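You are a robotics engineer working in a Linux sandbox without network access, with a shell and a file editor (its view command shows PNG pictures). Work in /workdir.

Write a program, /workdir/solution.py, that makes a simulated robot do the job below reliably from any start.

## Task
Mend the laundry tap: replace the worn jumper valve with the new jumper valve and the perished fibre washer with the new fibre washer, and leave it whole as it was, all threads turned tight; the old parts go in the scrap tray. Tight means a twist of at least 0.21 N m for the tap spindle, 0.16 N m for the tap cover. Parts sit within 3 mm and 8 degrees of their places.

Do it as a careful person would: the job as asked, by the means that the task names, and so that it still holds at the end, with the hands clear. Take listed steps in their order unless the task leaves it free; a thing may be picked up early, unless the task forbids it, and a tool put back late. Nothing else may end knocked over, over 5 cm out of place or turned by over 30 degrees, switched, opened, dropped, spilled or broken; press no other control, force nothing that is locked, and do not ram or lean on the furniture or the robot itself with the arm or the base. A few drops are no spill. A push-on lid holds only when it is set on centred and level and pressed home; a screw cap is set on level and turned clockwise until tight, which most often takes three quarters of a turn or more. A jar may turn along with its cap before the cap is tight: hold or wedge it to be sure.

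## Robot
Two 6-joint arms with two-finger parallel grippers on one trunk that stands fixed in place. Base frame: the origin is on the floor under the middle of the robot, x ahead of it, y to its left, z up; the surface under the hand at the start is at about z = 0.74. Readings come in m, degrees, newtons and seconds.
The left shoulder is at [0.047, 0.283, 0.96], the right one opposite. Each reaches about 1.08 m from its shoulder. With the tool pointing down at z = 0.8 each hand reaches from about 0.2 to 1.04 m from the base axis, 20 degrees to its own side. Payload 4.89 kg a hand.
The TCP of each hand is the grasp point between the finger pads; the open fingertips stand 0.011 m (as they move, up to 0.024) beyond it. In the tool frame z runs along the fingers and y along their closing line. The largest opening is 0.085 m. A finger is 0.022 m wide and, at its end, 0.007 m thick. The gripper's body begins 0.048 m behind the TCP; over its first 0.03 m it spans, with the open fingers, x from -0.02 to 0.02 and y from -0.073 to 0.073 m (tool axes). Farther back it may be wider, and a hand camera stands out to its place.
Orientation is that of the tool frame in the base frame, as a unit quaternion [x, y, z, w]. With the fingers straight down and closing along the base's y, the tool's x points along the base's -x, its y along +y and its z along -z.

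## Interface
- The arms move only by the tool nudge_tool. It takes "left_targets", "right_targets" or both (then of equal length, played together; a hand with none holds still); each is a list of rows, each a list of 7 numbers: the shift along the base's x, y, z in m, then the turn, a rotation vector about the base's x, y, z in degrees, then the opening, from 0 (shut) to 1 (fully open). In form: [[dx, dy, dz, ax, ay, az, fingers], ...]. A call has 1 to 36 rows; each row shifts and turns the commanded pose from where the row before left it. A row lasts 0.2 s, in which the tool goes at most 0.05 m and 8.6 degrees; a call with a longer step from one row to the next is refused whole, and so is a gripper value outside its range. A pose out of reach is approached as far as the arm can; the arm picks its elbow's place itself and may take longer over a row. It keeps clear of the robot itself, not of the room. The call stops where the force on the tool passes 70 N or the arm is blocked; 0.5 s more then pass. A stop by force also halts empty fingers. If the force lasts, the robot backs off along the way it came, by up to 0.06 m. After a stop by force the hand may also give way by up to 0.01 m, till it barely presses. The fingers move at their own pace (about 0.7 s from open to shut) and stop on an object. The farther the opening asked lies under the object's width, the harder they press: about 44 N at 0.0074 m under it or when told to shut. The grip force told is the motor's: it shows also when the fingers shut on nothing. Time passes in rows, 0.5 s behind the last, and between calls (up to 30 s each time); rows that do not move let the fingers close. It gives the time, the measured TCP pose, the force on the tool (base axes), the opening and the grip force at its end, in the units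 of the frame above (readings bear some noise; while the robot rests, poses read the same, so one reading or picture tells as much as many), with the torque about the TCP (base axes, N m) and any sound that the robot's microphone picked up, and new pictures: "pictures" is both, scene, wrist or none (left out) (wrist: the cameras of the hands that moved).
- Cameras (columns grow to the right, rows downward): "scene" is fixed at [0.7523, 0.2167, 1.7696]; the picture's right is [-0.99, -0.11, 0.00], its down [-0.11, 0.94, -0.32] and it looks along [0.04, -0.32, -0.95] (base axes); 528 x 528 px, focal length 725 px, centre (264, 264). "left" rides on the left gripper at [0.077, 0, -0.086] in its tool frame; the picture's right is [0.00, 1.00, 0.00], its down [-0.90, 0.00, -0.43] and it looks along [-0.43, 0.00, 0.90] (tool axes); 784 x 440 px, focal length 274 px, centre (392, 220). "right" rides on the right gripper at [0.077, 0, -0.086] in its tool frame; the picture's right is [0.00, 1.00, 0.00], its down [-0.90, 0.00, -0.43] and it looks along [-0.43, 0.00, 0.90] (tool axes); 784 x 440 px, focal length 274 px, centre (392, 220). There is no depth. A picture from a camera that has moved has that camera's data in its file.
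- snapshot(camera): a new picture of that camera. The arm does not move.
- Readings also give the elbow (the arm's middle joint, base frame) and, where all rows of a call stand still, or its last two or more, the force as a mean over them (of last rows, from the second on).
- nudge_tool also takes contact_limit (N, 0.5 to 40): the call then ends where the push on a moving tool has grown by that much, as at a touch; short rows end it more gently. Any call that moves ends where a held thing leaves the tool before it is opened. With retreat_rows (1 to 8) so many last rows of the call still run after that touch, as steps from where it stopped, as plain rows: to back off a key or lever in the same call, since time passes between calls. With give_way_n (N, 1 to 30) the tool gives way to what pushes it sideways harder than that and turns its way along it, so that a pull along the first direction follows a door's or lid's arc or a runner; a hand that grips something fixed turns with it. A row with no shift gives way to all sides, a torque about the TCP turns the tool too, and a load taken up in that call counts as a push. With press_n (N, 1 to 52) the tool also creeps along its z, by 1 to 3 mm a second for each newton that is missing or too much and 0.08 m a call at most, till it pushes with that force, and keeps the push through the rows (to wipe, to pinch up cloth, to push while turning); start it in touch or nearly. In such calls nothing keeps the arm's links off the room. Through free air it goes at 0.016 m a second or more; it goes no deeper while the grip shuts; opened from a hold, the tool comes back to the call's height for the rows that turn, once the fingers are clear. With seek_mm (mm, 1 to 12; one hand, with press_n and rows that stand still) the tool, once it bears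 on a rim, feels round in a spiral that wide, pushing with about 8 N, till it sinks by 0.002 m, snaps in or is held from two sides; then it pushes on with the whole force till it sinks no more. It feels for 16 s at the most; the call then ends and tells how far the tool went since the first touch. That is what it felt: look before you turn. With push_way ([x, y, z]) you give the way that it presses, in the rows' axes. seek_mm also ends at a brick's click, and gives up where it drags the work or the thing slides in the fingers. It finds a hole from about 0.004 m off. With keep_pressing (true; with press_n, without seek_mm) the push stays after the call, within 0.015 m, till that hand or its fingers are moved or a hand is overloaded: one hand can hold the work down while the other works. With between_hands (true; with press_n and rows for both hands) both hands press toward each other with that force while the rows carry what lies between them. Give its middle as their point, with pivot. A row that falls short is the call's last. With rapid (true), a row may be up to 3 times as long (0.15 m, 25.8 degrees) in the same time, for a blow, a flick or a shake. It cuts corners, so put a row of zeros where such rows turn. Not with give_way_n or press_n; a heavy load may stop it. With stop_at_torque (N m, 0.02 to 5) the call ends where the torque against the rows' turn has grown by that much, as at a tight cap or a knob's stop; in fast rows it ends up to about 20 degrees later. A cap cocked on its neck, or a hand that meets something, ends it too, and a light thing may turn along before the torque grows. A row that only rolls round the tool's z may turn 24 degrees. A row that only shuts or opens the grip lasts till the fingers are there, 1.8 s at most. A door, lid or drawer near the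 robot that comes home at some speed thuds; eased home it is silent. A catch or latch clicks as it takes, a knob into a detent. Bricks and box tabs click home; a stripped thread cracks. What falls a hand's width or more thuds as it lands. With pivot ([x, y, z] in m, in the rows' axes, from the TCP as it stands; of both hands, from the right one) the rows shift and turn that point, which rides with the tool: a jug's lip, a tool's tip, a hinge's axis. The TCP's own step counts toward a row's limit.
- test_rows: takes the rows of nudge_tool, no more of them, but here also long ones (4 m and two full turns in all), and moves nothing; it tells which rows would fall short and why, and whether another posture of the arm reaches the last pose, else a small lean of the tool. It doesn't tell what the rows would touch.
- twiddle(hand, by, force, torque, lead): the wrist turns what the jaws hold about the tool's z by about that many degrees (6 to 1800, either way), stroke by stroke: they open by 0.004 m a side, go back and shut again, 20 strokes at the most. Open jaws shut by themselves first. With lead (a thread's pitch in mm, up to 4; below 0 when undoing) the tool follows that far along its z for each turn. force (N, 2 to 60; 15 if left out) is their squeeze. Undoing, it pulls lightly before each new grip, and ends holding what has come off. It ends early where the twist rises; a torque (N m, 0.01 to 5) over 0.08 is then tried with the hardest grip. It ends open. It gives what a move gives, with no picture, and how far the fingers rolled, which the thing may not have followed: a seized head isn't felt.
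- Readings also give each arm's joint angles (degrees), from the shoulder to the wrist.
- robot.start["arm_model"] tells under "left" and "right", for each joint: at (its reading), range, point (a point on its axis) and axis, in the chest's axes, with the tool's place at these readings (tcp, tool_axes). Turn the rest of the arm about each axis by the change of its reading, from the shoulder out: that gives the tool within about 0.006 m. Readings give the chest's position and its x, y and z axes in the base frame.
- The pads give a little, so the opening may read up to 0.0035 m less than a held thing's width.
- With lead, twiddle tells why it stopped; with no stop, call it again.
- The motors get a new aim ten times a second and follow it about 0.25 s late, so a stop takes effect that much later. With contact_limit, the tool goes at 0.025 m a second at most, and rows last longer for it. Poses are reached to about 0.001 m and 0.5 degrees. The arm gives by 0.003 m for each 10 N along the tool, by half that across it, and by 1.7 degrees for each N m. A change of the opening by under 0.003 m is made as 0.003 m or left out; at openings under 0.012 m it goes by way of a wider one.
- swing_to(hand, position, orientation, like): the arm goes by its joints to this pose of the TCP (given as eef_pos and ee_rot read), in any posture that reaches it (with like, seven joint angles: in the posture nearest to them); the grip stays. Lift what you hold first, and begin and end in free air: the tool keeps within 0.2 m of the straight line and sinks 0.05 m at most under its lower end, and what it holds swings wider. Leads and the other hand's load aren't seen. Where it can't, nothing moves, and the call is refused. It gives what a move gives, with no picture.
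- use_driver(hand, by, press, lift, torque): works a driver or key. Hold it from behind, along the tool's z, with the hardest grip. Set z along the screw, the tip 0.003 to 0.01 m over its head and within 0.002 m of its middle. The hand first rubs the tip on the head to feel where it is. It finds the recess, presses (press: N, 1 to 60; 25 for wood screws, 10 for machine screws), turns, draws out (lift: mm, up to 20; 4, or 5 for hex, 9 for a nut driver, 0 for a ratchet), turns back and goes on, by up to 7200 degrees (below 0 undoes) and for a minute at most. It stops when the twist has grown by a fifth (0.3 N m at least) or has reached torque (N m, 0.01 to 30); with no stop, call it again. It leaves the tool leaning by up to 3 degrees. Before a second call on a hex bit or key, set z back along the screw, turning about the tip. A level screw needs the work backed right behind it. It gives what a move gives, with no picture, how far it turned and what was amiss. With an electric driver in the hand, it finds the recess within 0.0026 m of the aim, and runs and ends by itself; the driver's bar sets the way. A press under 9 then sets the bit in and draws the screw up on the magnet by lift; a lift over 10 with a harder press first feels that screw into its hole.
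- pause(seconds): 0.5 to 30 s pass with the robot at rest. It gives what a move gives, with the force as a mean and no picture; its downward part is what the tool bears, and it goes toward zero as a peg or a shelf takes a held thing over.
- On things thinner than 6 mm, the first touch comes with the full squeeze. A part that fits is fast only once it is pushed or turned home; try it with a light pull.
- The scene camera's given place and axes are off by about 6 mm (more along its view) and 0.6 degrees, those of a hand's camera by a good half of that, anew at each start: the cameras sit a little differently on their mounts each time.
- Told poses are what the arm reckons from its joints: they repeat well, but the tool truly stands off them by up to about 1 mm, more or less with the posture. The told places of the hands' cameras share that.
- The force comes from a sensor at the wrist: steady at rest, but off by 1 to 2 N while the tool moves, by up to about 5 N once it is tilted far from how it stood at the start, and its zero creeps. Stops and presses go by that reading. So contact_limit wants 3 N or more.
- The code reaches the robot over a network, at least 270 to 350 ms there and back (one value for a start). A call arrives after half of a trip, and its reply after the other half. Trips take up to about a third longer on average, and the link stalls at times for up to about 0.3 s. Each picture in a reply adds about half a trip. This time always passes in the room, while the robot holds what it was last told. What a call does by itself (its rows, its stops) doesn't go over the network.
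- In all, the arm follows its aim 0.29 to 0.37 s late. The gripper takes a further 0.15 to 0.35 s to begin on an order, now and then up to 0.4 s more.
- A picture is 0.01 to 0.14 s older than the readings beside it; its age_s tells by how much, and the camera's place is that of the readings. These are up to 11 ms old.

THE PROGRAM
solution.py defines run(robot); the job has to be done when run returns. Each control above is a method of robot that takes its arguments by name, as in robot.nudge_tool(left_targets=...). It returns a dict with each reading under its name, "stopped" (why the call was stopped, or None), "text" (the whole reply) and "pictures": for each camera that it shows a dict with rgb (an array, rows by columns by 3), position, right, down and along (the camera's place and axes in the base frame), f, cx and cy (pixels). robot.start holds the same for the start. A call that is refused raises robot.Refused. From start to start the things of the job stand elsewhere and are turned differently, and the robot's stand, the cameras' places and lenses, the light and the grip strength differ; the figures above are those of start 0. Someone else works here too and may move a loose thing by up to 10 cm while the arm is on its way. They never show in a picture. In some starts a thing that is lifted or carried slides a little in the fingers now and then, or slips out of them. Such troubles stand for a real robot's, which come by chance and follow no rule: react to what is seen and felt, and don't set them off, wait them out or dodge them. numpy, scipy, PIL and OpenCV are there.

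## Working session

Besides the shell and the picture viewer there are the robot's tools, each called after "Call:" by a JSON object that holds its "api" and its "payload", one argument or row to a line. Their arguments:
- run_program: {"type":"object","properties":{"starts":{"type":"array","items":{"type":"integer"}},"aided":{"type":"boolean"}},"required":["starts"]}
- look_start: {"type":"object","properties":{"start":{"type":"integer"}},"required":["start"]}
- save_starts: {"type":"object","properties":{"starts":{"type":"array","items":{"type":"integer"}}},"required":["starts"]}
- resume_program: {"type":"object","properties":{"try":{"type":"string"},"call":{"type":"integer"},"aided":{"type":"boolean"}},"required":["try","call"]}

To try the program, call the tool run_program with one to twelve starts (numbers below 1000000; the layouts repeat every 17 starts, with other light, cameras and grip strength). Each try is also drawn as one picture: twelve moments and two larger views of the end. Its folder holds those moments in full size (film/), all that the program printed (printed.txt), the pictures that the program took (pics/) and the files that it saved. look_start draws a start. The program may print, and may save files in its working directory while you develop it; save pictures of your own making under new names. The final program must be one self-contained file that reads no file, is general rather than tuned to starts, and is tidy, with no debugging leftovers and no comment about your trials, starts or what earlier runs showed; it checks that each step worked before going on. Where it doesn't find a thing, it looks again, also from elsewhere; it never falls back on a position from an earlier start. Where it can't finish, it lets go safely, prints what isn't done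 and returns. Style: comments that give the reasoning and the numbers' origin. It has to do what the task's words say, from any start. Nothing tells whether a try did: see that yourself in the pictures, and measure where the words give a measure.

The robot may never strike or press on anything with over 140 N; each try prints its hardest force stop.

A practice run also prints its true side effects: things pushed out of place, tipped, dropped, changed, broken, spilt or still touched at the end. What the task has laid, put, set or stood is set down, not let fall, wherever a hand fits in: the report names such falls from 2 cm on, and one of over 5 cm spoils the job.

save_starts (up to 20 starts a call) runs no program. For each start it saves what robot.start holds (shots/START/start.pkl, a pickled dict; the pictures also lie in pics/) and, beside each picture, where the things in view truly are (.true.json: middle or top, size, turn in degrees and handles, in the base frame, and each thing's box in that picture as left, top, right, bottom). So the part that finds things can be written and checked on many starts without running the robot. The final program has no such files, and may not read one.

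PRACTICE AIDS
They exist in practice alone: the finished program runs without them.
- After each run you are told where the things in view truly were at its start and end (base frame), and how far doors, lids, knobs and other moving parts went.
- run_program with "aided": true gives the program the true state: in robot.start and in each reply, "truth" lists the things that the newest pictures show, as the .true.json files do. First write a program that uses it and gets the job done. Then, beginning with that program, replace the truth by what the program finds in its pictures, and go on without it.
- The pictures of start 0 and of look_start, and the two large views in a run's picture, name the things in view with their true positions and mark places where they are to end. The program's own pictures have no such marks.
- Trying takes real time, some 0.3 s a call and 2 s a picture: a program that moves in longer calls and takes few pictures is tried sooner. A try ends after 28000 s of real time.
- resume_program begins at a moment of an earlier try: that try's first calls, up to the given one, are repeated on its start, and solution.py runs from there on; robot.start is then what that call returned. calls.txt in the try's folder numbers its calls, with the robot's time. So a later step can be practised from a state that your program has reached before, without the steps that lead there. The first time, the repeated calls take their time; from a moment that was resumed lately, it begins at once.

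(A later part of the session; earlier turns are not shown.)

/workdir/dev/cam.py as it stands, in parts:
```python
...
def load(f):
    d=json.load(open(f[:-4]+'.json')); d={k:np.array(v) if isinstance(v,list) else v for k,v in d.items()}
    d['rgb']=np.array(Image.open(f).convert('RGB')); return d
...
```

```bash
cd /workdir && cat src/d_robot.py src/f_plan.py
```

```text
# ---------------------------------------------------------------- the hand and its arm

DOWN = np.diag([-1.0, 1.0, -1.0])       # tool axes with the fingers straight down
WIDEST = 85 * MM
YAW_LIMIT = 150                         # the last joint ends at 175 and stands 10 to 25 off the yaw


class Setback(Exception):
    """A step didn't work out; after a new look it can be tried again."""


class Stuck(Exception):
    """The job can't be finished."""


def attitude(yaw, lean=np.zeros(3)):
    """Tool axes: fingers down, turned by `yaw` about the vertical, then leant by a level rotation vector."""
    return turn(lean) @ turn(yaw * UP) @ DOWN


def yaw_and_lean(R):
    leant = swing(-UP, R[:, 2])
    ahead = -R[:, 0] @ leant
    return float(np.degrees(np.arctan2(ahead[1], ahead[0]))), turn_between(np.eye(3), leant)


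class Arm:
    """The arm's joints, to tell ahead whether a pose is in reach and where the links will be."""

    def __init__(self, start, side):
        model = start["arm_model"][side]
        chest = Pose(np.array(start["chest axes"]).T, np.array(start["chest position"]))
        real = np.linalg.norm(model["axis"], axis=1) > 0.5
        self.at, self.range, points, axes = (np.array(model[k])[real] for k in ("at", "range", "point", "axis"))
        self.points, self.axes = chest(points), unit(axes @ chest.R.T)
        self.tool = chest @ Pose(np.array(model["tool_axes"]).T, np.array(model["tcp"]))

    def links(self, goal):
        """Points along forearm and wrist with the tool at `goal`; None if the joints don't get there."""
        by = np.zeros(6)
        by[5] = yaw_and_lean(self.tool.R)[0] - yaw_and_lean(goal.R)[0]
        for _ in range(25):     # Newton steps from the start posture, which keeps the elbow up
            moved, points, axes = Pose(), [], []
            for point, axis, change in zip(self.points, self.axes, by):
                points.append(moved(point))
                axes.append(moved.R @ axis)
                R = turn(axis * change)
                moved = moved @ Pose(R, point - R @ point)
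            tool, points, axes = moved @ self.tool, np.array(points), np.array(axes)
            error = np.append(goal.p - tool.p, np.radians(turn_between(tool.R, goal.R)))
            if np.linalg.norm(error) < 1e-3:
                break
            slopes = np.hstack([np.cross(axes, tool.p - points), axes]).T
            step = np.degrees(np.linalg.lstsq(slopes, error, rcond=None)[0])
            by += step * min(1, 25 / abs(step).max())
        else:
            return None
        joints = self.at + by
        # Near its ends a joint has no room to trim, and with the fifth near 0 or 180 the wrist would whirl.
        if (abs(joints - self.range.mean(1)) > np.ptp(self.range, axis=1) / 2 - 5).any() or not 25 < abs(joints[4]) < 155:
            return None
        chain = [*points[2:5], points[4] + axes[4] * ((points[5] - points[4]) @ axes[4]), points[5]]
        return np.concatenate([np.linspace(a, b, 6) for a, b in zip(chain, chain[1:])])


class Hand:
    """One hand: its newest readings, and its moves as rows of nudge_tool."""

    def __init__(self, robot, side):
        self.robot, self.side, self.reply = robot, side, robot.start
        self.width = WIDEST     # the opening that the rows ask for

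    def __getitem__(self, reading):
        return self.reply[f"{self.side}_{reading}"]

    @property
    def pose(self):
        return Pose(Rotation.from_quat(self["ee_rot"]).as_matrix(), np.array(self["eef_pos"]))

    @property
    def yaw(self):
        return yaw_and_lean(self.pose.R)[0]

    def row(self, shift=(0, 0, 0), rotation=(0, 0, 0)):
        return [*map(float, shift), *map(float, rotation), float(np.clip(self.width / WIDEST, 0, 1))]

    def send(self, rows, **options):
        """Plays the rows. True if a limit among the options ended them; any other stop is a setback."""
        for first in range(0, len(rows), 36):
            self.reply = self.robot.nudge_tool(**{self.side + "_targets": rows[first:first + 36]}, **options)
            why = self.reply["stopped"]
            if why and (not options or "left the tool" in why):
                raise Setback(why)
            if why:
                return True
        return False

    def rows(self, start, end, step):
        """Rows along a straight line. A row may turn 8.6 degrees, or 24 if it only rolls, so rolls go first."""
        (yaw, lean), (end_yaw, end_lean) = yaw_and_lean(start.R), yaw_and_lean(end.R)
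        leaning = np.linalg.norm(end_lean - lean)
        count = int(np.ceil(max(np.linalg.norm(end.p - start.p) / step, leaning / 6, 1)))
        spare = 8.2 * count - leaning
        rolled = end_yaw - np.clip(end_yaw - yaw, -spare, spare)
        way = [Pose(attitude(y, lean), start.p) for y in np.linspace(yaw, rolled, int(np.ceil(abs(rolled - yaw) / 23.5)) + 1)]
        way += [Pose(attitude(rolled + s * (end_yaw - rolled), lean + s * (end_lean - lean)), start.p + s * (end.p - start.p))
                for s in np.arange(1, count + 1) / count]
        return [self.row(b.p - a.p, turn_between(a.R, b.R)) for a, b in zip(way, way[1:])]

    def move(self, *poses, step=45 * MM, **options):
        """Goes through these poses; a last row of zeros lets the arm catch up with its aim."""
        way = [self.pose, *poses]
        return self.send([r for a, b in zip(way, way[1:]) for r in self.rows(a, b, step)] + [self.row()], **options)

    def trim(self, goal):
        """Takes out the last millimetre by which a move may miss."""
        for _ in range(3):
            miss = goal.p - self.pose.p
            if np.hypot(*miss[:2]) < 0.4 * MM and abs(miss[2]) < 0.8 * MM:
                break
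            self.send([self.row(miss, turn_between(self.pose.R, goal.R))])

    def feel(self, shift, limit=4):
        """Goes slowly by that shift; True if it touched something on the way. 4 N is over the sensor's noise."""
        count = int(np.ceil(np.linalg.norm(shift) / (4 * MM)))
        return self.send([self.row(shift / count)] * count, contact_limit=limit)

    def jaws(self, width):
        self.width = width
        self.send([self.row()])


# ---------------------------------------------------------------- choosing grips and places

MOST_LEAN = 62          # degrees; beyond it the gripper's body comes down on the board
STANDING = (0, 12)      # tilts to stand a part down at; from 12 degrees each tips onto its foot by itself


class Grip(NamedTuple):
    tool: Pose          # where the hand closes
    held: Pose          # the part, in tool axes
    pitch: float        # the tool's angle from the part's axis, about the closing line
    width: float
    opening: float


def cheapest(options, room_for):
    """Of (cost, option) pairs the best that leaves 1 mm of room; each mm short of 6 adds to the cost."""
    best, least = None, np.inf
    for cost, option in sorted(options, key=lambda entry: entry[0]):
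        if cost >= least:
            break
        room = room_for(option) / MM
        cost += 2 * max(6 - room, 0)
        if room > 1 and cost < least:
            best, least = option, cost
    return best


class Planner:
    """Finds grips and set-downs that keep hand and arm off everything on the bench."""

    def __init__(self, bench):
        self.bench = bench
        self.failed = []        # tool poses at which the hand met something unforeseen

    def shyness(self, tool):
        """The cost of going again where the hand has been to no avail."""
        return 10 * sum(np.linalg.norm(tool.p - other.p) < 0.02 and np.linalg.norm(turn_between(tool.R, other.R)) < 25
                        for other in self.failed)

    def grips(self, part, pose, yaw, slanting):
        """(cost, grip) for the square grips, from straight along the part's axis, and perhaps slanting ones.

        Costs are about a point for each ten degrees of lean.
        """
        if part.repeat:
            frame, rolls = pose, range(0, 360, 30 if part is SPINDLE and pose.tilt > 45 else part.repeat)
        else:       # a round part may be turned about its axis till its y is level
            bearing = pose.bearing if 1 < pose.tilt < 179 else 0
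            frame, rolls = Pose(turn(bearing * UP) @ turn(pose.tilt * Y), pose.p), range(0, 360, 15)
        band, floor = np.outer(np.arange(*part.band, 0.5 * MM), UP), self.bench.floor_under(part, pose)
        for roll, pitch in itertools.product(rolls, range(-180, 180, 6) if slanting else [0]):
            R = turn((roll + 90) * UP) @ turn(pitch * Y) @ DOWN     # at no roll the fingers close along its x
            tool_yaw, lean = yaw_and_lean(frame.R @ R)
            if np.linalg.norm(lean) > MOST_LEAN or abs(tool_yaw) > YAW_LIMIT + 2:
                continue
            width = part.width / np.cos(np.radians(wrapped(roll, part.repeat or 15)))
            tip = tip_reach(width)
            places = [(0, (part.tips + tip) * UP)] if pitch == 0 else []
            if slanting:
                places += [(12 + abs(across) / 4, along * UP - R @ [across * MM, 0, tip - 12 * MM])
                           for along in np.linspace(*part.band, 6)[1:-1] for across in (0, -6, 6)]
            for (cost, p), margin in itertools.product(places, (16, 9)):
                # The hand goes only as deep as the floor lets it.
                tool, tips = frame @ Pose(R, p), np.concatenate([finger_blocks(w)[:2, :4] for w in (width, width + margin * MM)])
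                tool = tool.shifted(tool.axis * max(floor + 0.5 * MM - tool(tips)[..., 2].min(), 0) / tool.axis[2])
                held = tool.inverse() @ frame
                x, _, z = held(band).T
                touching = ((abs(x) < 10.5 * MM) & (z < tip) & (z > tip - 34 * MM)).sum() * 0.5     # mm of its side
                if touching >= min(7, 0.6 * np.ptp(part.band) / MM):
                    cost += (40 / touching + np.linalg.norm(lean) / 10 + abs(tool_yaw - yaw) / 60 + (16 - margin) / 4
                             + self.shyness(tool))
                    yield cost, Grip(tool, tool.inverse() @ pose, pitch, width, width + margin * MM)

    def backed_off(self, part, grip, tool):
        """The tool drawn back along its axis till the open fingers are 12 mm clear of the part."""
        return tool.shifted(-tool.axis * (tip_reach(grip.opening) - grip.held(part.shape.points)[:, 2].min() + 12 * MM))

    def hand_room(self, part, grip, tool, floor):
        """The least gap to other things as the hand comes down and in to that pose, and closes."""
        wide, shut = tool(hand_points(grip.opening)), tool(hand_points(grip.width + 1 * MM))
        if shut[:, 2].min() < floor + 0.3 * MM or wide[:, 2].min() < floor + 0.3 * MM:
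            return 0
        back = self.backed_off(part, grip, tool).p - tool.p
        way = np.array([back * s for s in (0.2, 0.4, 0.7, 1)] + [back + UP * z for z in (0.02, 0.05, 0.1)])
        obstacles, room = self.bench.obstacles(part), np.inf
        for points in (np.concatenate([wide, shut]), wide + way[:, None]):
            room = min(room, gap(off_floor(points, floor), obstacles))
            if room < 1 * MM:
                return 0
        return min(room, self.arm_room(tool.shifted(back), tool))

    def arm_room(self, entry, tool):
        """The arm's least gap at that pose, and high above the place from which the hand comes in."""
        return min(map(self.bench.arm_gap, (tool, Pose(entry.R, at_height(entry.p, self.bench.high)))))

    def grip_room(self, part, grip):
        own, pose = [(part.shape, grip.held)], grip.tool @ grip.held
        # Only the pads may meet the part, and on their way in they have to pass its wider places.
        if gap(hand_points(grip.width + 2 * MM), own) < 0.2 * MM:
            return 0
        passing = gap(hand_points(grip.opening) - np.outer(np.arange(0, 30, 6) * MM, UP)[:, None], own)
        return min(1.5 * passing, self.hand_room(part, grip, grip.tool, self.bench.floor_under(part, pose)))

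    def square_grip(self, part, pose, yaw):
        return cheapest(self.grips(part, pose, yaw, False), lambda grip: self.grip_room(part, grip))

    def leans(self, grip, tilt):
        """The leans of the tool that would leave the held part at that tilt."""
        return [lean for lean in {wrapped(grip.pitch + tilt), wrapped(grip.pitch - tilt)} if abs(lean) <= MOST_LEAN]

    def set_down(self, part, grip, tilt, spots, bearing=None):
        """The tool's pose for setting the held part down at that tilt on one of the spots (best first), or None.

        A bearing says which way the top of a lying part is to point.
        """
        options = []
        for lean in self.leans(grip, tilt):
            leant = Pose(turn(lean * Y) @ DOWN) @ grip.held
            # The fingertips reach a little past a washer, and are then the first to come down.
            lowest = leant(part.shape.points)[:, 2].min() if grip.pitch else -max(grip.held.p[2], tip_reach(grip.width))
            for heading in range(-180, 180, 15) if bearing is None else [wrapped(bearing - leant.bearing)]:
                R, foot = turn(heading * UP) @ turn(lean * Y) @ DOWN, turn(heading * UP) @ at_height(leant(part.shape.middle), lowest)
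                options += [(abs(heading) / 60 + rank + self.shyness(Pose(R, spot - foot)), (Pose(R, spot - foot), spot[2]))
                            for rank, spot in enumerate(spots)]

        def room_for(option):
            tool, floor = option
            room = gap(off_floor((tool @ grip.held)(part.shape.points), floor), self.bench.obstacles(part))
            return min(room + 2 * MM, self.hand_room(part, grip, tool.shifted(1 * MM * UP), floor)) if room > 1 * MM else 0

        best = cheapest(options, room_for)
        return best and best[0]

    def transfer(self, part, pose, yaw, tilts, spots, bearing=None):
        """A grip and a set-down that leave the part at the first of these tilts that can be reached, or None."""
        square = self.square_grip(part, pose, yaw) if pose.tilt < 1 and tilts[0] == 0 else None
        place = square and self.set_down(part, square, 0, spots)
        if place:
            return square, place
        grips = list(self.grips(part, pose, yaw, True))
        for tilt in tilts:
            def room_for(grip):
                room = self.grip_room(part, grip)
                return room if room > 1 * MM and self.set_down(part, grip, tilt, spots, bearing) else 0

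            grip = cheapest([(cost + min(map(abs, self.leans(grip, tilt))) / 10, grip)
                             for cost, grip in grips if self.leans(grip, tilt)], room_for)
            if grip:
                return grip, self.set_down(part, grip, tilt, spots, bearing)
        return None

    def lay_downs(self, part, spots):
        """The (spot, bearing) pairs at which the part, laid on its side, could be stood up in one go."""
        # The hand comes from the part's top, so that best points to the robot or over the table's edge.
        for spot, bearing in itertools.product(spots[:4], (120, 180, 75)):
            R = turn(bearing * UP) @ turn(part.lying * Y)
            laid = Pose(R, spot - at_height(R @ part.shape.middle, (part.shape.points @ R[2]).min()))
            if self.transfer(part, laid, 0, STANDING, spots):
                yield spot, bearing

    def stand_up(self, part, pose, yaw):
        """A transfer that stands the part on the board, or else lays it where a second one can; or None."""
        spots = self.board_spots(part, pose.tilt < 1)
        plan = self.transfer(part, pose, yaw, STANDING, spots)
        if plan or not part.lying:
            return plan
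        # One that stands on its head likewise tips the last 12 degrees onto its side.
        tilts = [part.lying, part.lying + 12] if pose.tilt > 135 else [part.lying]
        plans = (self.transfer(part, pose, yaw, tilts, [spot], bearing) for spot, bearing in self.lay_downs(part, spots))
        return next(filter(None, itertools.islice(plans, 5)), None)

    def ways_out(self, part, pose, floor):
        """The shifts that would slide the part past its neighbours to more room, each with the room gained."""
        bench = self.bench
        points, obstacles = off_floor(pose(part.shape.points), floor), bench.obstacles(part)

        def room(shift):
            above = Pose(DOWN, points.mean(0) + shift + 20 * MM * UP)
            return min(gap(points + shift, bench.bodies(part)), 25 * MM) + 6 * MM * (bench.arm_gap(above) > 0)

        closest = min(gap(points, obstacles), 0) - 0.5 * MM
        for heading, length in itertools.product(range(0, 360, 15), (0.02, 0.045, 0.08)):
            shift = turn(heading * UP) @ X * length
            free = all(gap(points + shift * share, obstacles) > closest for share in np.linspace(0.1, 1, 7))
            # The table ends just beyond the board's left edge.
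            brink = shift[1] > 1 * MM and bench.ground.off_board[bench.ground.cells(pose.p + shift + 0.05 * Y)] > 0
            if free and not brink and room(shift) > room(0) + 3 * MM:
                yield shift, room(shift) - room(0)

    def shove(self, part, pose):
        """Where to put the shut fingertips and how to shift them to push the part out of a corner, or None."""
        floor, middle = self.bench.floor_under(part, pose), pose(part.shape.middle)
        obstacles, fingers = self.bench.obstacles(part), hand_points(0)
        leans = [np.zeros(3)] + [turn(bearing * UP) @ X * 30 for bearing in range(0, 360, 60)]
        options = []
        for shift, gain in self.ways_out(part, pose, floor):
            way = unit(shift)
            back = ((middle - pose(part.shape.points)) @ way).max() + 4 * MM
            for yaw, lean, aside in itertools.product(range(-150, 151, 30), leans, (0, -7, 7)):
                R = attitude(yaw, lean)
                tips = finger_blocks(0)[:2, :4].reshape(-1, 3) @ R.T
                spot = middle - (back + ((tips - tips.mean(0)) @ way).max()) * way + aside * MM * np.cross(UP, way)
                tool = Pose(R, at_height(spot - tips.mean(0), floor + 1 * MM - tips[:, 2].min()))
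                cost = (np.linalg.norm(lean) / 10 + abs(yaw) / 60 + abs(aside) / 2 + self.shyness(tool)
                        + (np.linalg.norm(shift) / 10 - gain / 2) / MM)
                options.append((cost, (tool, shift + 4 * MM * way)))

        def room_for(option):
            tool, shift = option
            start, room = tool(fingers), np.inf
            down = start + np.outer((0.02, 0.05, 0.1), UP)[:, None]
            for points in (start, down, start + np.outer((0.25, 0.5, 0.75, 1), shift)[:, None]):
                room = min(room, gap(off_floor(points, floor), obstacles))
                if room < 1 * MM:
                    return 0
            return min(room, gap(np.vstack([start, *down]), [(part.shape, pose)]) * 2, self.arm_room(tool, tool))

        return cheapest(options, room_for)

    def board_spots(self, part, upright):
        """Roomy places on the bare board, well apart; the best one first."""
        bench, ground = self.bench, self.bench.ground
        room = np.min([ground.room + 15 * MM] + [shape.distance(pose.inverse()(ground.points + 3 * MM * UP))
                                                 for shape, pose in bench.bodies(part)], axis=0)
        # Parked parts keep near the tap and off the table's edge; a slanting hand wants just that side free.
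        size, best = (part.width / 2 + 30 * MM, [-0.1, -0.1, 0]) if upright else (0.07, [-0.16, 0.06, 0])
        worth = np.minimum(room, size) - 0.05 * np.linalg.norm(ground.points - bench.tap.p - best, axis=-1)
        worth[(np.minimum(room, ground.room) < part.width / 2 + 3 * MM) | (ground.points[..., 0] > bench.tap.p[0] + 0.02)] = -1
        spots = []
        while len(spots) < 8 and worth.max() > -1:
            spots.append(at_height(ground.points.reshape(-1, 3)[worth.argmax()], bench.z))
            worth[np.linalg.norm(ground.points - spots[-1], axis=-1) < 0.04] = -1
        return spots

    def tray_spots(self, part):
        """Places in the tray's two halves, the one that is farther from what lies there first."""
        spots = self.bench.tray(np.outer((-24, 24, -12, 12) if part is OLD_WASHER else (30, -30, 15, -15), Y) * MM + TRAY_FLOOR * UP)
        there = [(p.shape, pose) for p, pose in self.bench.places.items() if p is not part]
        return sorted(spots, key=lambda spot: -min(gap(spot[None], there), 0.04))
```

```bash
cd /workdir && cat src/g_job.py
```

```text
# ---------------------------------------------------------------- the job

TAKING_OFF = (BUTTON, HANDLE, COVER, SPINDLE)
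SCRAP = (OLD_VALVE, OLD_WASHER)
FITTING = (NEW_VALVE, NEW_WASHER, SPINDLE, COVER, HANDLE, BUTTON)
ATTEMPTS = 8            # for one part; standing a fallen one up can take three of them


class Job:
    def __init__(self, robot):
        self.robot, self.hand = robot, Hand(robot, "right")
        self.bench = Bench(robot, self.hand)
        self.planner = Planner(self.bench)
        self.carried = None     # (part, grip) while a part hangs in the fingers alone
        self.fastened = set()   # parts that were felt to be tight or home
        self.fallen = set()     # parts that left the fingers without being set down
        self.handle_yaw = None  # on the tap, as it was

    # ------------------------------------------------------------ gripping and letting go

    def close_on(self, part, width):
        """Shuts the fingers and checks that they hold something of that width (the pads give up to 3.5 mm)."""
        self.hand.jaws(0)
        if not -5 * MM < self.hand["opening"] - width < 3 * MM or self.hand["opening"] < 3 * MM:
            raise Setback(f"the fingers didn't close on the {part.name}")

    def regrip(self, part, yaw, z):
        """Takes a new grip on a threaded part, with the wrist turned back."""
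        goal = Pose(attitude(yaw), at_height(self.bench.tap.p, z))
        # The hexagon's corners stand 2.3 mm beyond its flats.
        self.hand.jaws(part.width + 12 * MM)
        self.hand.move(goal)
        self.hand.trim(goal)
        self.close_on(part, part.width)

    def give_up(self, tool, why):
        """The setback of having been at that tool pose to no avail; the planner will shun it."""
        self.planner.failed.append(tool)
        return Setback(why)

    def take(self, part, grip):
        """Grips the part, frees it if it is on the tap, and lifts it clear. Gives the grip as it came out."""
        hand, bench = self.hand, self.bench
        pose, entry = bench.places[part], self.planner.backed_off(part, grip, grip.tool)
        hand.width = grip.opening
        bench.travel(entry)
        if np.linalg.norm(entry.p - hand.pose.p) > 10 * MM:
            raise self.give_up(grip.tool, f"the arm doesn't get to the {part.name}")
        # It may have been moved while the hand was on its way.
        if not is_still_at(bench.picture(), part.shape, pose, 4 * MM, bench.bodies(part), part.colour):
            raise self.give_up(grip.tool, f"the {part.name} is no longer where it was")
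        hand.trim(entry)
        touched = hand.feel(grip.tool.p - hand.pose.p)
        if np.linalg.norm(grip.tool.p - hand.pose.p) > 4 * MM:
            raise self.give_up(grip.tool, f"the fingers met something on the way to the {part.name}")
        # Fingertips that have come down on the board stay just above it.
        hand.trim(Pose(grip.tool.R, at_height(grip.tool.p, hand.pose.p[2] + 0.5 * MM)) if touched else grip.tool)
        bench.unsure.add(part)
        self.fastened.discard(part)
        rest = hand["force"][2]
        self.close_on(part, grip.width)
        grip = grip._replace(held=grip.held.shifted((grip.tool.p - hand.pose.p) @ grip.tool.axis * UP))
        seated = bench.on_tap(pose) and pose.tilt < 1
        if seated and part.tight:
            self.unscrew(part, rest)
        elif seated and part is BUTTON:
            self.pull_off(rest)
        # Slowly till it is past what it sat on, so that a part that jams doesn't lift the tap.
        rise = bench.z + part.entry - pose.p[2] if bench.on_tap(pose) else 20 * MM
        if hand.feel((max(rise, 0) + 5 * MM) * UP, limit=12):
            raise Setback(f"the {part.name} doesn't come free")
        self.carried = part, grip
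        return grip

    def release(self, part, grip):
        """Opens the fingers and draws them back along their axis."""
        self.carried = None
        self.hand.jaws(grip.opening)
        self.hand.move(self.planner.backed_off(part, grip, self.hand.pose), step=20 * MM)

    def set_down(self, part, grip, tool):
        """Lowers the part till it is felt to rest; the 12 mm each way allow for a slide in the fingers."""
        hand, bench = self.hand, self.bench
        bench.travel(tool.shifted(12 * MM * UP))
        if self.hand["opening"] < grip.width - 5 * MM:
            raise Setback(f"the {part.name} has slipped out")
        if not hand.feel(-26 * MM * UP) or hand.pose.p[2] > tool.p[2] + 9 * MM:
            raise self.give_up(tool, f"the place for the {part.name} isn't as it was")
        bench.places[part] = Pose(tool.R, at_height(hand.pose.p, tool.p[2])) @ grip.held
        self.release(part, grip)
        if grip.pitch == 0:
            bench.unsure.discard(part)

    def shove(self, part):
        """Pushes a part that can't be gripped where it lies into the open, with the shut fingertips."""
        hand, bench = self.hand, self.bench
        pose = bench.places[part]
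        plan = None if bench.on_tap(pose) else self.planner.shove(part, pose)
        if plan is None:
            raise Setback(f"no way was found to take the {part.name} and set it down")
        tool, shift = plan
        self.planner.failed.append(tool)        # a second push, if need be, is to be another one
        above = tool.shifted((2 * part.shape.radius + 10 * MM) * UP)
        hand.width = 0
        bench.travel(above)
        hand.trim(above)
        if hand.feel(tool.p - hand.pose.p):
            hand.send([hand.row(1 * MM * UP)])
        if hand.pose.p[2] > tool.p[2] + 4 * MM:
            raise Setback(f"the fingers met something on the way to the {part.name}")
        hand.feel(shift)
        bench.places[part] = pose.shifted(at_height(hand.pose.p - tool.p, 0))
        bench.unsure.add(part)
        hand.move(hand.pose.shifted(-3 * MM * unit(shift)))

    def carry(self, part, plan):
        if plan is None:
            return self.shove(part)
        grip, place = plan
        self.take(part, grip)
        self.set_down(part, grip, place)

    def recover(self):
        """Leaves the hand empty and high after a setback: a carried part is set down on the board first."""
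        hand, bench = self.hand, self.bench
        for rank in range(3):
            part, grip = self.carried or (None, None)
            if part is None or hand["opening"] < grip.width - 5 * MM or hand["grasp_force"] < 10:
                break
            spots = self.planner.board_spots(part, grip.pitch == 0)[rank:]
            places = (self.planner.set_down(part, grip, tilt, spots) for tilt in (0, part.lying or 0, 180))
            place = next(filter(None, places), None)
            with contextlib.suppress(Setback):
                if place:
                    self.set_down(part, grip, place)
        if self.carried:
            self.fallen.add(self.carried[0])
        self.carried = None
        with contextlib.suppress(Setback):
            hand.jaws(min(hand["opening"] + 12 * MM, WIDEST))
            hand.feel(-30 * MM * hand.pose.axis, limit=10)
        hand.move(Pose(hand.pose.R, at_height(hand.pose.p, max(bench.high, hand.pose.p[2]))))
        self.robot.pause(seconds=2)     # for what has fallen to come to rest

    # ------------------------------------------------------------ threads and the button

    def stroke(self, by, pace, lead=0.0, **options):
        """Rolls by that many degrees, following the thread; `lead` more at the start keeps a light pull or push."""
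        count = int(np.ceil(abs(by) / pace))
        shifts = np.full(count, PITCH * by / 360 / count)
        shifts[:3] += lead / 3
        return self.hand.send([self.hand.row(shift * UP, by / count * UP) for shift in shifts], **options)

    def unscrew(self, part, rest):
        """Turns the part anticlockwise under a pull of about 5 N, until it follows that pull."""
        hand = self.hand
        self.stroke(24, 8)      # gently, while the thread breaks loose
        for _ in range(2 * THREAD_TURNS + 1):
            self.stroke(max(YAW_LIMIT - hand.yaw, 1), 23.5, 2 * MM)
            z = hand.pose.p[2]
            if hand["force"][2] - rest > -3.2:
                hand.send([hand.row(3 * MM * UP)])
                if hand.pose.p[2] > z + 2 * MM and hand["force"][2] - rest > -4:
                    return
            # 300 degrees are five flats of the hexagon.
            self.regrip(part, hand.yaw - 2 * YAW_LIMIT, z)
        raise Setback(f"the {part.name} doesn't come off its thread")

    def screw_tight(self, part):
        """Turns the part clockwise from the start of its thread until the twist is twice what is asked."""
        hand = self.hand
        z = self.bench.z + part.seat + PITCH * THREAD_TURNS + part.tips + tip_reach(part.width)
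        turned, yaw = 0, hand.yaw
        while turned < 360 * (THREAD_TURNS + 2):
            self.regrip(part, yaw, z)
            rest = hand["wrist_torque"][2]
            # Fast rows overrun a stop, so the stroke that should end the thread is slow.
            stopped = self.stroke(-2 * YAW_LIMIT, 23.5 if turned < 360 * (THREAD_TURNS - 1) else 12,
                                  -3 * MM if turned == 0 else -1 * MM, stop_at_torque=0.15)
            while stopped and hand.yaw > -YAW_LIMIT - 5:
                hand.send([hand.row(rotation=-1.5 * UP)])
                twist = hand["wrist_torque"][2] - rest
                if twist > 2 * part.tight + 0.03:
                    if turned + yaw - hand.yaw < 360 * (THREAD_TURNS - 1):
                        raise Setback(f"the {part.name} binds before the end of its thread")
                    self.fastened.add(part)
                    return
            turned, z = turned + yaw - hand.yaw, hand.pose.p[2]
            yaw = YAW_LIMIT - (YAW_LIMIT + 3 - hand.yaw) % 60 + 3
        raise Setback(f"the thread of the {part.name} doesn't take")

    def pull_off(self, rest):
        """Pulls on the button, 2 N more at each step, till it comes. The tap weighs 27 N and mustn't be lifted."""
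        hand, z = self.hand, self.hand.pose.p[2]
        for step in range(20):
            hand.send([hand.row(1 * MM * UP)])
            if hand.pose.p[2] > z + 3 * MM and hand["force"][2] - rest > -5:
                return
            if hand["force"][2] - rest < -25:
                break
        hand.send([hand.row(-(step + 1) * MM * UP / 4)] * 4)
        raise Setback("the button doesn't come off")

    def press_button(self, grip):
        """Presses the button home with the shut fingertips, and tries it with a pull of about 4 N."""
        hand, bench = self.hand, self.bench
        tool = hand.pose
        self.release(BUTTON, grip)
        for trial in (True, False):
            bench.feel_button()
            hand.send([hand.row()] * 15, press_n=48)
            hand.move(hand.pose.shifted(25 * MM * UP))
            if trial:
                hand.width = grip.opening
                goal = Pose(tool.R, bench.seat(BUTTON).p + (BUTTON.tips + tip_reach(BUTTON.width)) * UP)
                hand.send([hand.row()])
                hand.move(goal, step=10 * MM)
                hand.trim(goal)
                self.close_on(BUTTON, BUTTON.width)
                z = hand.pose.p[2]
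                hand.send([hand.row(2 * MM * UP)])
                fast = hand.pose.p[2] < z + 1 * MM
                hand.send([hand.row(-2 * MM * UP)])
                self.release(BUTTON, grip)
        if not fast or abs(bench.feel_button() - bench.z - TAP_TOP) > 1.5 * MM:
            raise Setback("the button isn't home")
        self.fastened.add(BUTTON)

    # ------------------------------------------------------------ the three kinds of step

    def grip_yaw(self, part, pose):
        """The yaw to take a part with: a thread wants the whole stroke ahead."""
        return -YAW_LIMIT if part.tight and self.bench.on_tap(pose) else 0

    def is_aside(self, part, pose):
        return pose.tilt < 1 and not self.bench.on_tap(pose)

    def put_aside(self, part, pose):
        """Stands the part on the board, or lays it there as a step on the way to that."""
        if part is HANDLE and self.handle_yaw is None:
            self.handle_yaw = pose.yaw - self.bench.tap.yaw
        self.carry(part, self.planner.stand_up(part, pose, self.grip_yaw(part, pose)))

    def is_scrapped(self, part, pose):
        if self.bench.on_tap(pose):
            return False
        x, y, z = self.bench.find_tray().inverse()(pose(part.shape.points)).T
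        return abs(x).max() < 45 * MM and abs(y).max() < 60 * MM and z.min() < 10 * MM

    def scrap(self, part, pose):
        if self.bench.on_tap(pose):
            self.bench.find_tray()
        tilts = sorted((0, part.lying or 0), key=lambda tilt: abs(tilt - pose.tilt))
        self.carry(part, self.planner.transfer(part, pose, 0, tilts, self.planner.tray_spots(part)))

    def is_fitted(self, part, pose):
        """Well inside the 3 mm and 8 degrees that are allowed, and fastened if it can be."""
        turned = wrapped(pose.yaw - self.bench.tap.yaw - self.handle_yaw, 90) if part is HANDLE else 0
        return (np.linalg.norm(pose.p - self.bench.seat(part).p) < 2 * MM and pose.tilt < 4 and abs(turned) < 5
                and (part in self.fastened or not (part.tight or part is BUTTON)))

    def lower_into_place(self, part, grip, home):
        """Lowers the held part till the tool is at `home`, feeling for the way in where it meets a rim."""
        hand = self.hand

        def lower():
            hand.feel((home.p[2] - hand.pose.p[2] - 4 * MM) * UP)
            return hand.pose.p[2] - home.p[2]

        short = lower()
        # A washer that was picked off the board hangs at the very fingertips, and a push would flip it out.
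        by_the_tips = grip.held.p[2] > part.tips + tip_reach(grip.width) + 2 * MM
        for count in range(0 if by_the_tips else 3):
            # On their rims washer and button are only 2 and 4 mm short, which a slide in the fingers can hide.
            in_doubt = count == 0 and part in (NEW_WASHER, BUTTON)
            if short < (0.9 if part is NEW_WASHER else 2.5) * MM and not in_doubt:
                break
            hand.send([hand.row()], press_n=8, seek_mm=3)
            before, short = short, lower()
            if short > before - 0.3 * MM:       # more of that would only drag the tap along
                break
        # A threaded part that is this far in can't topple, and its turns will tell whether it has caught.
        if short > (6 if part.tight else 3) * MM:
            raise Setback(f"the {part.name} doesn't go into its place")

    def fit(self, part, pose):
        """Takes the part squarely and puts it on the tap; one that isn't standing free is first stood on the board."""
        hand, bench = self.hand, self.bench
        on_its_rim = part is NEW_WASHER and bench.on_tap(pose) and pose.tilt < 10
        grip = (on_its_rim or self.is_aside(part, pose)) and self.planner.square_grip(part, pose, 0)
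        if not grip:
            return self.put_aside(part, pose)
        # The spindle hides valve and washer for good, so they get a last look.
        for under in (NEW_VALVE, NEW_WASHER) if part is SPINDLE else ():
            bench.unsure.add(under)
            if not self.is_fitted(under, bench.find(under)):
                return self.achieve(under, self.is_fitted, self.fit)
        grip = self.take(part, grip)
        yaw = YAW_LIMIT if part.tight else wrapped(bench.tap.yaw + self.handle_yaw, 90)
        home = Pose(attitude(yaw), bench.seat(part).p + (grip.held.p[2] + PITCH * THREAD_TURNS * bool(part.tight)) * UP)
        above = Pose(home.R, at_height(home.p, bench.z + part.entry + grip.held.p[2] + 12 * MM))
        bench.travel(above)
        hand.trim(above)
        picture, held = bench.picture(), hand.pose @ grip.held
        # Of the valve too little shows between the pads; a slide of it is felt instead.
        if part is not NEW_VALVE and not is_still_at(picture, part.shape, held, 2 * MM, colour=part.colour):
            raise Setback(f"the {part.name} has slid in the fingers")
        if not is_still_at(picture, TAP_SHAPE, bench.tap, 4 * MM, [(part.shape, held), *bench.bodies(part)[1:]]):
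            self.recover()
            bench.look_round()
            raise Setback("the tap is no longer where it was")
        self.lower_into_place(part, grip, home)
        self.carried = None
        bench.places[part] = Pose(home.R @ grip.held.R, bench.seat(part).p)
        if part is BUTTON:
            self.press_button(grip)
        elif part.tight:
            self.screw_tight(part)
            bench.places[part] = Pose(hand.pose.R @ grip.held.R, bench.seat(part).p)
        if part is not BUTTON:
            self.release(part, grip)
        if part in self.fastened:
            bench.unsure.discard(part)

    # ------------------------------------------------------------ all of it

    def achieve(self, part, done, step):
        """Looks at the part and takes the step, over again, until a look shows that it is done."""
        for _ in range(ATTEMPTS):
            try:
                pose = self.bench.find(part)
                # A part that has fallen into its place is still taken up and set down properly.
                if done(part, pose) and part not in self.fallen:
                    return
                self.fallen.discard(part)
                step(part, pose)
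            except (Setback, self.robot.Refused) as trouble:
                print("Setback:", trouble)
                self.recover()
        raise Stuck(f"the {part.name} couldn't be brought to its place")

    def steps(self):
        # A valve that lies is stood up first, while the board has the most room for that.
        return ([("stand the jumper valve ready", NEW_VALVE, self.is_aside, self.put_aside)]
                + [(f"take off the {part.name}", part, self.is_aside, self.put_aside) for part in TAKING_OFF]
                + [(f"put the {part.name} in the tray", part, self.is_scrapped, self.scrap) for part in SCRAP]
                + [(f"fit the {part.name}", part, self.is_fitted, self.fit) for part in FITTING]
                + [(f"check that the {part.name} is in the tray", part, self.is_scrapped, self.scrap) for part in SCRAP])

    def run(self):
        left, steps = Hand(self.robot, "left"), self.steps()
        try:
            # One hand does it all. The other makes room and uncovers the scene camera's view.
            left.move(Pose(attitude(0), np.array([0.45, 0.36, 1.15])))
            self.bench.first_look()
            while steps:
                _, part, done, step = steps[0]
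                self.achieve(part, done, step)
                steps.pop(0)
            print("The tap is mended.")
        except (Stuck, Setback, self.robot.Refused) as trouble:
            print(f"Stopped, as {trouble}. Not done:", "; ".join(step[0] for step in steps))
        with contextlib.suppress(Setback, self.robot.Refused):
            self.recover()
            self.hand.move(Pose(attitude(0), at_height(self.hand.pose.p, self.bench.high + 0.05)))


def run(robot):
    Job(robot).run()
```

```bash
cd /workdir && cat > /tmp/a4.py <<'E'
import pickle,glob,sys,numpy as np,cv2
np.set_printoptions(precision=2,suppress=True,linewidth=200)
rows=[]
for f in glob.glob('/workdir/shots/*/start.pkl'):
    st=int(f.split('/')[-2]); s=pickle.load(open(f,'rb')); p=s['pictures']['right']; a=p['rgb'].astype(np.float32)
    t=np.log(cv2.GaussianBlur(a,(0,0),0.6)+6)@np.float32([[1,-1,1/3],[0,2,1/3],[-1,-1,1/3]])
    T=t[:390].reshape(-1,3); lit=T[T[:,2]>np.percentile(T[:,2],75)-1]; b=np.median(lit[lit[:,0]<=np.percentile(lit[:,0],30)],0)
    g=a.mean(2); blue=(abs(t[...,0]-b[0])<0.06)&(t[...,2]>b[2]-0.3)
    blue=cv2.erode(blue.astype(np.uint8),np.ones((5,5)))>0
    noise=np.median(abs(g-cv2.GaussianBlur(g,(0,0),1.5))[blue])*1.5/np.median(g[blue]) if blue.any() else 0
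    g1=np.hypot(*np.gradient(g)); g2=np.hypot(*np.gradient(cv2.GaussianBlur(g,(0,0),1.5))); m=g2>np.percentile(g2,99)
    sharp=np.percentile(g1[m],80)/np.percentile(g2[m],80)
    sat=(a.max(2)>=254).mean()
    rows.append((st,*b,noise*100,sharp,sat*100,p['f']))
R=np.array(rows); print(len(R))
for k,n in enumerate(['warm','green','light','noise','sharp','sat','f'],1):
    o=np.argsort(R[:,k]); print(n,np.percentile(R[:,k],[5,50,95]),'low',[(int(R[i,0]),round(float(R[i,k]),2)) for i in o[:4]],'high',[(int(R[i,0]),round(float(R[i,k]),2)) for i in o[-4:]])
E
python /tmp/a4.py; du -sh shots runs; df -h /workdir | tail -1
```

```text
52
warm [-0.32 -0.23 -0.14] low [(15, -0.38), (49, -0.32), (5002, -0.32), (301, -0.32)] high [(66, -0.14), (308, -0.13), (300, -0.12), (302, -0.1)]
green [0.04 0.08 0.11] low [(10, 0.03), (309, 0.03), (66, 0.04), (316, 0.04)] high [(318, 0.11), (313, 0.12), (9, 0.12), (304, 0.12)]
light [4.76 4.9  5.07] low [(14, 4.66), (5, 4.72), (318, 4.76), (312, 4.76)] high [(317, 5.07), (310, 5.08), (1, 5.1), (60, 5.15)]
noise [0.5  0.92 1.46] low [(60, 0.45), (19, 0.48), (9, 0.49), (308, 0.5)] high [(303, 1.46), (12, 1.46), (313, 1.5), (18, 1.71)]
sharp [1.72 2.15 2.63] low [(0, 1.57), (317, 1.66), (2, 1.72), (43, 1.73)] high [(5000, 2.63), (15, 2.64), (7, 2.7), (316, 2.81)]
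sat [0.   0.47 5.81] low [(318, 0.0), (9, 0.0), (301, 0.0), (0, 0.0)] high [(5001, 5.77), (66, 5.86), (317, 6.0), (19, 8.49)]
f [273.7 273.7 273.7] low [(3, 273.7), (308, 273.7), (1009, 273.7), (5002, 273.7)] high [(123456, 273.7), (309, 273.7), (1, 273.7), (312, 273.7)]
214M	shots
7.1G	runs
/dev/vda        252G  8.7G   73G  11% /
```

Call:
{"api": "save_starts", "payload": {
  "starts": [320,321,322,323,324,325,326,327,328,329,330,331,332,333,334,335,336,337,338,339]
}}

```text
shots/320: start.pkl, pics/000_scene.true.json, pics/000_right.true.json, pics/000_left.true.json
shots/321: start.pkl, pics/000_scene.true.json, pics/000_right.true.json, pics/000_left.true.json
shots/322: start.pkl, pics/000_scene.true.json, pics/000_right.true.json, pics/000_left.true.json
shots/323: start.pkl, pics/000_scene.true.json, pics/000_right.true.json, pics/000_left.true.json
shots/324: start.pkl, pics/000_scene.true.json, pics/000_right.true.json, pics/000_left.true.json
shots/325: start.pkl, pics/000_scene.true.json, pics/000_right.true.json, pics/000_left.true.json
shots/326: start.pkl, pics/000_scene.true.json, pics/000_right.true.json, pics/000_left.true.json
shots/327: start.pkl, pics/000_scene.true.json, pics/000_right.true.json, pics/000_left.true.json
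shots/328: start.pkl, pics/000_scene.true.json, pics/000_right.true.json, pics/000_left.true.json
shots/329: start.pkl, pics/000_scene.true.json, pics/000_right.true.json, pics/000_left.true.json
shots/330: start.pkl, pics/000_scene.true.json, pics/000_right.true.json, pics/000_left.true.json
shots/331: start.pkl, pics/000_scene.true.json, pics/000_right.true.json, pics/000_left.true.json
shots/332: start.pkl, pics/000_scene.true.json, pics/000_right.true.json, pics/000_left.true.json
shots/333: start.pkl, pics/000_scene.true.json, pics/000_right.true.json, pics/000_left.true.json
shots/334: start.pkl, pics/000_scene.true.json, pics/000_right.true.json, pics/000_left.true.json
shots/335: start.pkl, pics/000_scene.true.json, pics/000_right.true.json, pics/000_left.true.json
shots/336: start.pkl, pics/000_scene.true.json, pics/000_right.true.json, pics/000_left.true.json
shots/337: start.pkl, pics/000_scene.true.json, pics/000_right.true.json, pics/000_left.true.json
shots/338: start.pkl, pics/000_scene.true.json, pics/000_right.true.json, pics/000_left.true.json
shots/339: start.pkl, pics/000_scene.true.json, pics/000_right.true.json, pics/000_left.true.json
```

Call:
{"api": "save_starts", "payload": {
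  "starts": [340,341,342,343,344,345,346,347,348,349,350,351,352,353,354,355,356,357,358,359]
}}

```text
shots/340: start.pkl, pics/000_scene.true.json, pics/000_right.true.json, pics/000_left.true.json
shots/341: start.pkl, pics/000_scene.true.json, pics/000_right.true.json, pics/000_left.true.json
shots/342: start.pkl, pics/000_scene.true.json, pics/000_right.true.json, pics/000_left.true.json
shots/343: start.pkl, pics/000_scene.true.json, pics/000_right.true.json, pics/000_left.true.json
shots/344: start.pkl, pics/000_scene.true.json, pics/000_right.true.json, pics/000_left.true.json
shots/345: start.pkl, pics/000_scene.true.json, pics/000_right.true.json, pics/000_left.true.json
shots/346: start.pkl, pics/000_scene.true.json, pics/000_right.true.json, pics/000_left.true.json
shots/347: start.pkl, pics/000_scene.true.json, pics/000_right.true.json, pics/000_left.true.json
shots/348: start.pkl, pics/000_scene.true.json, pics/000_right.true.json, pics/000_left.true.json
shots/349: start.pkl, pics/000_scene.true.json, pics/000_right.true.json, pics/000_left.true.json
shots/350: start.pkl, pics/000_scene.true.json, pics/000_right.true.json, pics/000_left.true.json
shots/351: start.pkl, pics/000_scene.true.json, pics/000_right.true.json, pics/000_left.true.json
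shots/352: start.pkl, pics/000_scene.true.json, pics/000_right.true.json, pics/000_left.true.json
shots/353: start.pkl, pics/000_scene.true.json, pics/000_right.true.json, pics/000_left.true.json
shots/354: start.pkl, pics/000_scene.true.json, pics/000_right.true.json, pics/000_left.true.json
shots/355: start.pkl, pics/000_scene.true.json, pics/000_right.true.json, pics/000_left.true.json
shots/356: start.pkl, pics/000_scene.true.json, pics/000_right.true.json, pics/000_left.true.json
shots/357: start.pkl, pics/000_scene.true.json, pics/000_right.true.json, pics/000_left.true.json
shots/358: start.pkl, pics/000_scene.true.json, pics/000_right.true.json, pics/000_left.true.json
shots/359: start.pkl, pics/000_scene.true.json, pics/000_right.true.json, pics/000_left.true.json
```

Call:
{"api": "save_starts", "payload": {
  "starts": [360,361,362,363,364,365,366,367,368,369,370,371,372,373,374,375,376,377,378,379]
}}

```text
shots/360: start.pkl, pics/000_scene.true.json, pics/000_right.true.json, pics/000_left.true.json
shots/361: start.pkl, pics/000_scene.true.json, pics/000_right.true.json, pics/000_left.true.json
shots/362: start.pkl, pics/000_scene.true.json, pics/000_right.true.json, pics/000_left.true.json
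shots/363: start.pkl, pics/000_scene.true.json, pics/000_right.true.json, pics/000_left.true.json
shots/364: start.pkl, pics/000_scene.true.json, pics/000_right.true.json, pics/000_left.true.json
shots/365: start.pkl, pics/000_scene.true.json, pics/000_right.true.json, pics/000_left.true.json
shots/366: start.pkl, pics/000_scene.true.json, pics/000_right.true.json, pics/000_left.true.json
shots/367: start.pkl, pics/000_scene.true.json, pics/000_right.true.json, pics/000_left.true.json
shots/368: start.pkl, pics/000_scene.true.json, pics/000_right.true.json, pics/000_left.true.json
shots/369: start.pkl, pics/000_scene.true.json, pics/000_right.true.json, pics/000_left.true.json
shots/370: start.pkl, pics/000_scene.true.json, pics/000_right.true.json, pics/000_left.true.json
shots/371: start.pkl, pics/000_scene.true.json, pics/000_right.true.json, pics/000_left.true.json
shots/372: start.pkl, pics/000_scene.true.json, pics/000_right.true.json, pics/000_left.true.json
shots/373: start.pkl, pics/000_scene.true.json, pics/000_right.true.json, pics/000_left.true.json
shots/374: start.pkl, pics/000_scene.true.json, pics/000_right.true.json, pics/000_left.true.json
shots/375: start.pkl, pics/000_scene.true.json, pics/000_right.true.json, pics/000_left.true.json
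shots/376: start.pkl, pics/000_scene.true.json, pics/000_right.true.json, pics/000_left.true.json
shots/377: start.pkl, pics/000_scene.true.json, pics/000_right.true.json, pics/000_left.true.json
shots/378: start.pkl, pics/000_scene.true.json, pics/000_right.true.json, pics/000_left.true.json
shots/379: start.pkl, pics/000_scene.true.json, pics/000_right.true.json, pics/000_left.true.json
```

Call:
{"api": "save_starts", "payload": {
  "starts": [380,381,382,383,384,385,386,387,388,389,390,391,392,393,394,395,396,397,398,399]
}}

```text
shots/380: start.pkl, pics/000_scene.true.json, pics/000_right.true.json, pics/000_left.true.json
shots/381: start.pkl, pics/000_scene.true.json, pics/000_right.true.json, pics/000_left.true.json
shots/382: start.pkl, pics/000_scene.true.json, pics/000_right.true.json, pics/000_left.true.json
shots/383: start.pkl, pics/000_scene.true.json, pics/000_right.true.json, pics/000_left.true.json
shots/384: start.pkl, pics/000_scene.true.json, pics/000_right.true.json, pics/000_left.true.json
shots/385: start.pkl, pics/000_scene.true.json, pics/000_right.true.json, pics/000_left.true.json
shots/386: start.pkl, pics/000_scene.true.json, pics/000_right.true.json, pics/000_left.true.json
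shots/387: start.pkl, pics/000_scene.true.json, pics/000_right.true.json, pics/000_left.true.json
shots/388: start.pkl, pics/000_scene.true.json, pics/000_right.true.json, pics/000_left.true.json
shots/389: start.pkl, pics/000_scene.true.json, pics/000_right.true.json, pics/000_left.true.json
shots/390: start.pkl, pics/000_scene.true.json, pics/000_right.true.json, pics/000_left.true.json
shots/391: start.pkl, pics/000_scene.true.json, pics/000_right.true.json, pics/000_left.true.json
shots/392: start.pkl, pics/000_scene.true.json, pics/000_right.true.json, pics/000_left.true.json
shots/393: start.pkl, pics/000_scene.true.json, pics/000_right.true.json, pics/000_left.true.json
shots/394: start.pkl, pics/000_scene.true.json, pics/000_right.true.json, pics/000_left.true.json
shots/395: start.pkl, pics/000_scene.true.json, pics/000_right.true.json, pics/000_left.true.json
shots/396: start.pkl, pics/000_scene.true.json, pics/000_right.true.json, pics/000_left.true.json
shots/397: start.pkl, pics/000_scene.true.json, pics/000_right.true.json, pics/000_left.true.json
shots/398: start.pkl, pics/000_scene.true.json, pics/000_right.true.json, pics/000_left.true.json
shots/399: start.pkl, pics/000_scene.true.json, pics/000_right.true.json, pics/000_left.true.json
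```

Call:
{"api": "save_starts", "payload": {
  "starts": [400,401,402,403,404,405,406,407,408,409,410,411,412,413,414,415,416,417,418,419]
}}

```text
shots/400: start.pkl, pics/000_scene.true.json, pics/000_right.true.json, pics/000_left.true.json
shots/401: start.pkl, pics/000_scene.true.json, pics/000_right.true.json, pics/000_left.true.json
shots/402: start.pkl, pics/000_scene.true.json, pics/000_right.true.json, pics/000_left.true.json
shots/403: start.pkl, pics/000_scene.true.json, pics/000_right.true.json, pics/000_left.true.json
shots/404: start.pkl, pics/000_scene.true.json, pics/000_right.true.json, pics/000_left.true.json
shots/405: start.pkl, pics/000_scene.true.json, pics/000_right.true.json, pics/000_left.true.json
shots/406: start.pkl, pics/000_scene.true.json, pics/000_right.true.json, pics/000_left.true.json
shots/407: start.pkl, pics/000_scene.true.json, pics/000_right.true.json, pics/000_left.true.json
shots/408: start.pkl, pics/000_scene.true.json, pics/000_right.true.json, pics/000_left.true.json
shots/409: start.pkl, pics/000_scene.true.json, pics/000_right.true.json, pics/000_left.true.json
shots/410: start.pkl, pics/000_scene.true.json, pics/000_right.true.json, pics/000_left.true.json
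shots/411: start.pkl, pics/000_scene.true.json, pics/000_right.true.json, pics/000_left.true.json
shots/412: start.pkl, pics/000_scene.true.json, pics/000_right.true.json, pics/000_left.true.json
shots/413: start.pkl, pics/000_scene.true.json, pics/000_right.true.json, pics/000_left.true.json
shots/414: start.pkl, pics/000_scene.true.json, pics/000_right.true.json, pics/000_left.true.json
shots/415: start.pkl, pics/000_scene.true.json, pics/000_right.true.json, pics/000_left.true.json
shots/416: start.pkl, pics/000_scene.true.json, pics/000_right.true.json, pics/000_left.true.json
shots/417: start.pkl, pics/000_scene.true.json, pics/000_right.true.json, pics/000_left.true.json
shots/418: start.pkl, pics/000_scene.true.json, pics/000_right.true.json, pics/000_left.true.json
shots/419: start.pkl, pics/000_scene.true.json, pics/000_right.true.json, pics/000_left.true.json
```

Call:
{"api": "save_starts", "payload": {
  "starts": [420,421,422,423,424,425,426,427,428,429,430,431,432,433,434,435,436,437,438,439]
}}

```text
shots/420: start.pkl, pics/000_scene.true.json, pics/000_right.true.json, pics/000_left.true.json
shots/421: start.pkl, pics/000_scene.true.json, pics/000_right.true.json, pics/000_left.true.json
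shots/422: start.pkl, pics/000_scene.true.json, pics/000_right.true.json, pics/000_left.true.json
shots/423: start.pkl, pics/000_scene.true.json, pics/000_right.true.json, pics/000_left.true.json
shots/424: start.pkl, pics/000_scene.true.json, pics/000_right.true.json, pics/000_left.true.json
shots/425: start.pkl, pics/000_scene.true.json, pics/000_right.true.json, pics/000_left.true.json
shots/426: start.pkl, pics/000_scene.true.json, pics/000_right.true.json, pics/000_left.true.json
shots/427: start.pkl, pics/000_scene.true.json, pics/000_right.true.json, pics/000_left.true.json
shots/428: start.pkl, pics/000_scene.true.json, pics/000_right.true.json, pics/000_left.true.json
shots/429: start.pkl, pics/000_scene.true.json, pics/000_right.true.json, pics/000_left.true.json
shots/430: start.pkl, pics/000_scene.true.json, pics/000_right.true.json, pics/000_left.true.json
shots/431: start.pkl, pics/000_scene.true.json, pics/000_right.true.json, pics/000_left.true.json
shots/432: start.pkl, pics/000_scene.true.json, pics/000_right.true.json, pics/000_left.true.json
shots/433: start.pkl, pics/000_scene.true.json, pics/000_right.true.json, pics/000_left.true.json
shots/434: start.pkl, pics/000_scene.true.json, pics/000_right.true.json, pics/000_left.true.json
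shots/435: start.pkl, pics/000_scene.true.json, pics/000_right.true.json, pics/000_left.true.json
shots/436: start.pkl, pics/000_scene.true.json, pics/000_right.true.json, pics/000_left.true.json
shots/437: start.pkl, pics/000_scene.true.json, pics/000_right.true.json, pics/000_left.true.json
shots/438: start.pkl, pics/000_scene.true.json, pics/000_right.true.json, pics/000_left.true.json
shots/439: start.pkl, pics/000_scene.true.json, pics/000_right.true.json, pics/000_left.true.json
```

```bash
cd /workdir && python /tmp/a4.py
```

```text
172
warm [-0.32 -0.22 -0.12] low [(393, -0.4), (422, -0.4), (355, -0.38), (15, -0.38)] high [(396, -0.09), (321, -0.09), (380, -0.09), (404, -0.06)]
green [0.04 0.08 0.12] low [(355, -0.01), (10, 0.03), (418, 0.03), (391, 0.03)] high [(367, 0.13), (326, 0.13), (384, 0.13), (356, 0.13)]
light [4.73 4.91 5.14] low [(384, 4.59), (368, 4.59), (14, 4.66), (436, 4.66)] high [(331, 5.19), (356, 5.22), (362, 5.22), (434, 5.22)]
noise [0.47 0.92 1.46] low [(422, 0.41), (354, 0.42), (380, 0.43), (60, 0.45)] high [(345, 1.52), (388, 1.6), (18, 1.71), (368, 1.98)]
sharp [1.67 2.09 2.65] low [(0, 1.57), (374, 1.59), (350, 1.61), (332, 1.64)] high [(316, 2.81), (361, 2.82), (355, 2.83), (378, 2.91)]
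sat [0.   0.49 5.92] low [(417, 0.0), (341, 0.0), (412, 0.0), (318, 0.0)] high [(399, 7.67), (19, 8.49), (362, 11.16), (331, 11.31)]
f [273.7 273.7 273.7] low [(3, 273.7), (417, 273.7), (438, 273.7), (308, 273.7)] high [(312, 273.7), (391, 273.7), (402, 273.7), (431, 273.7)]
```

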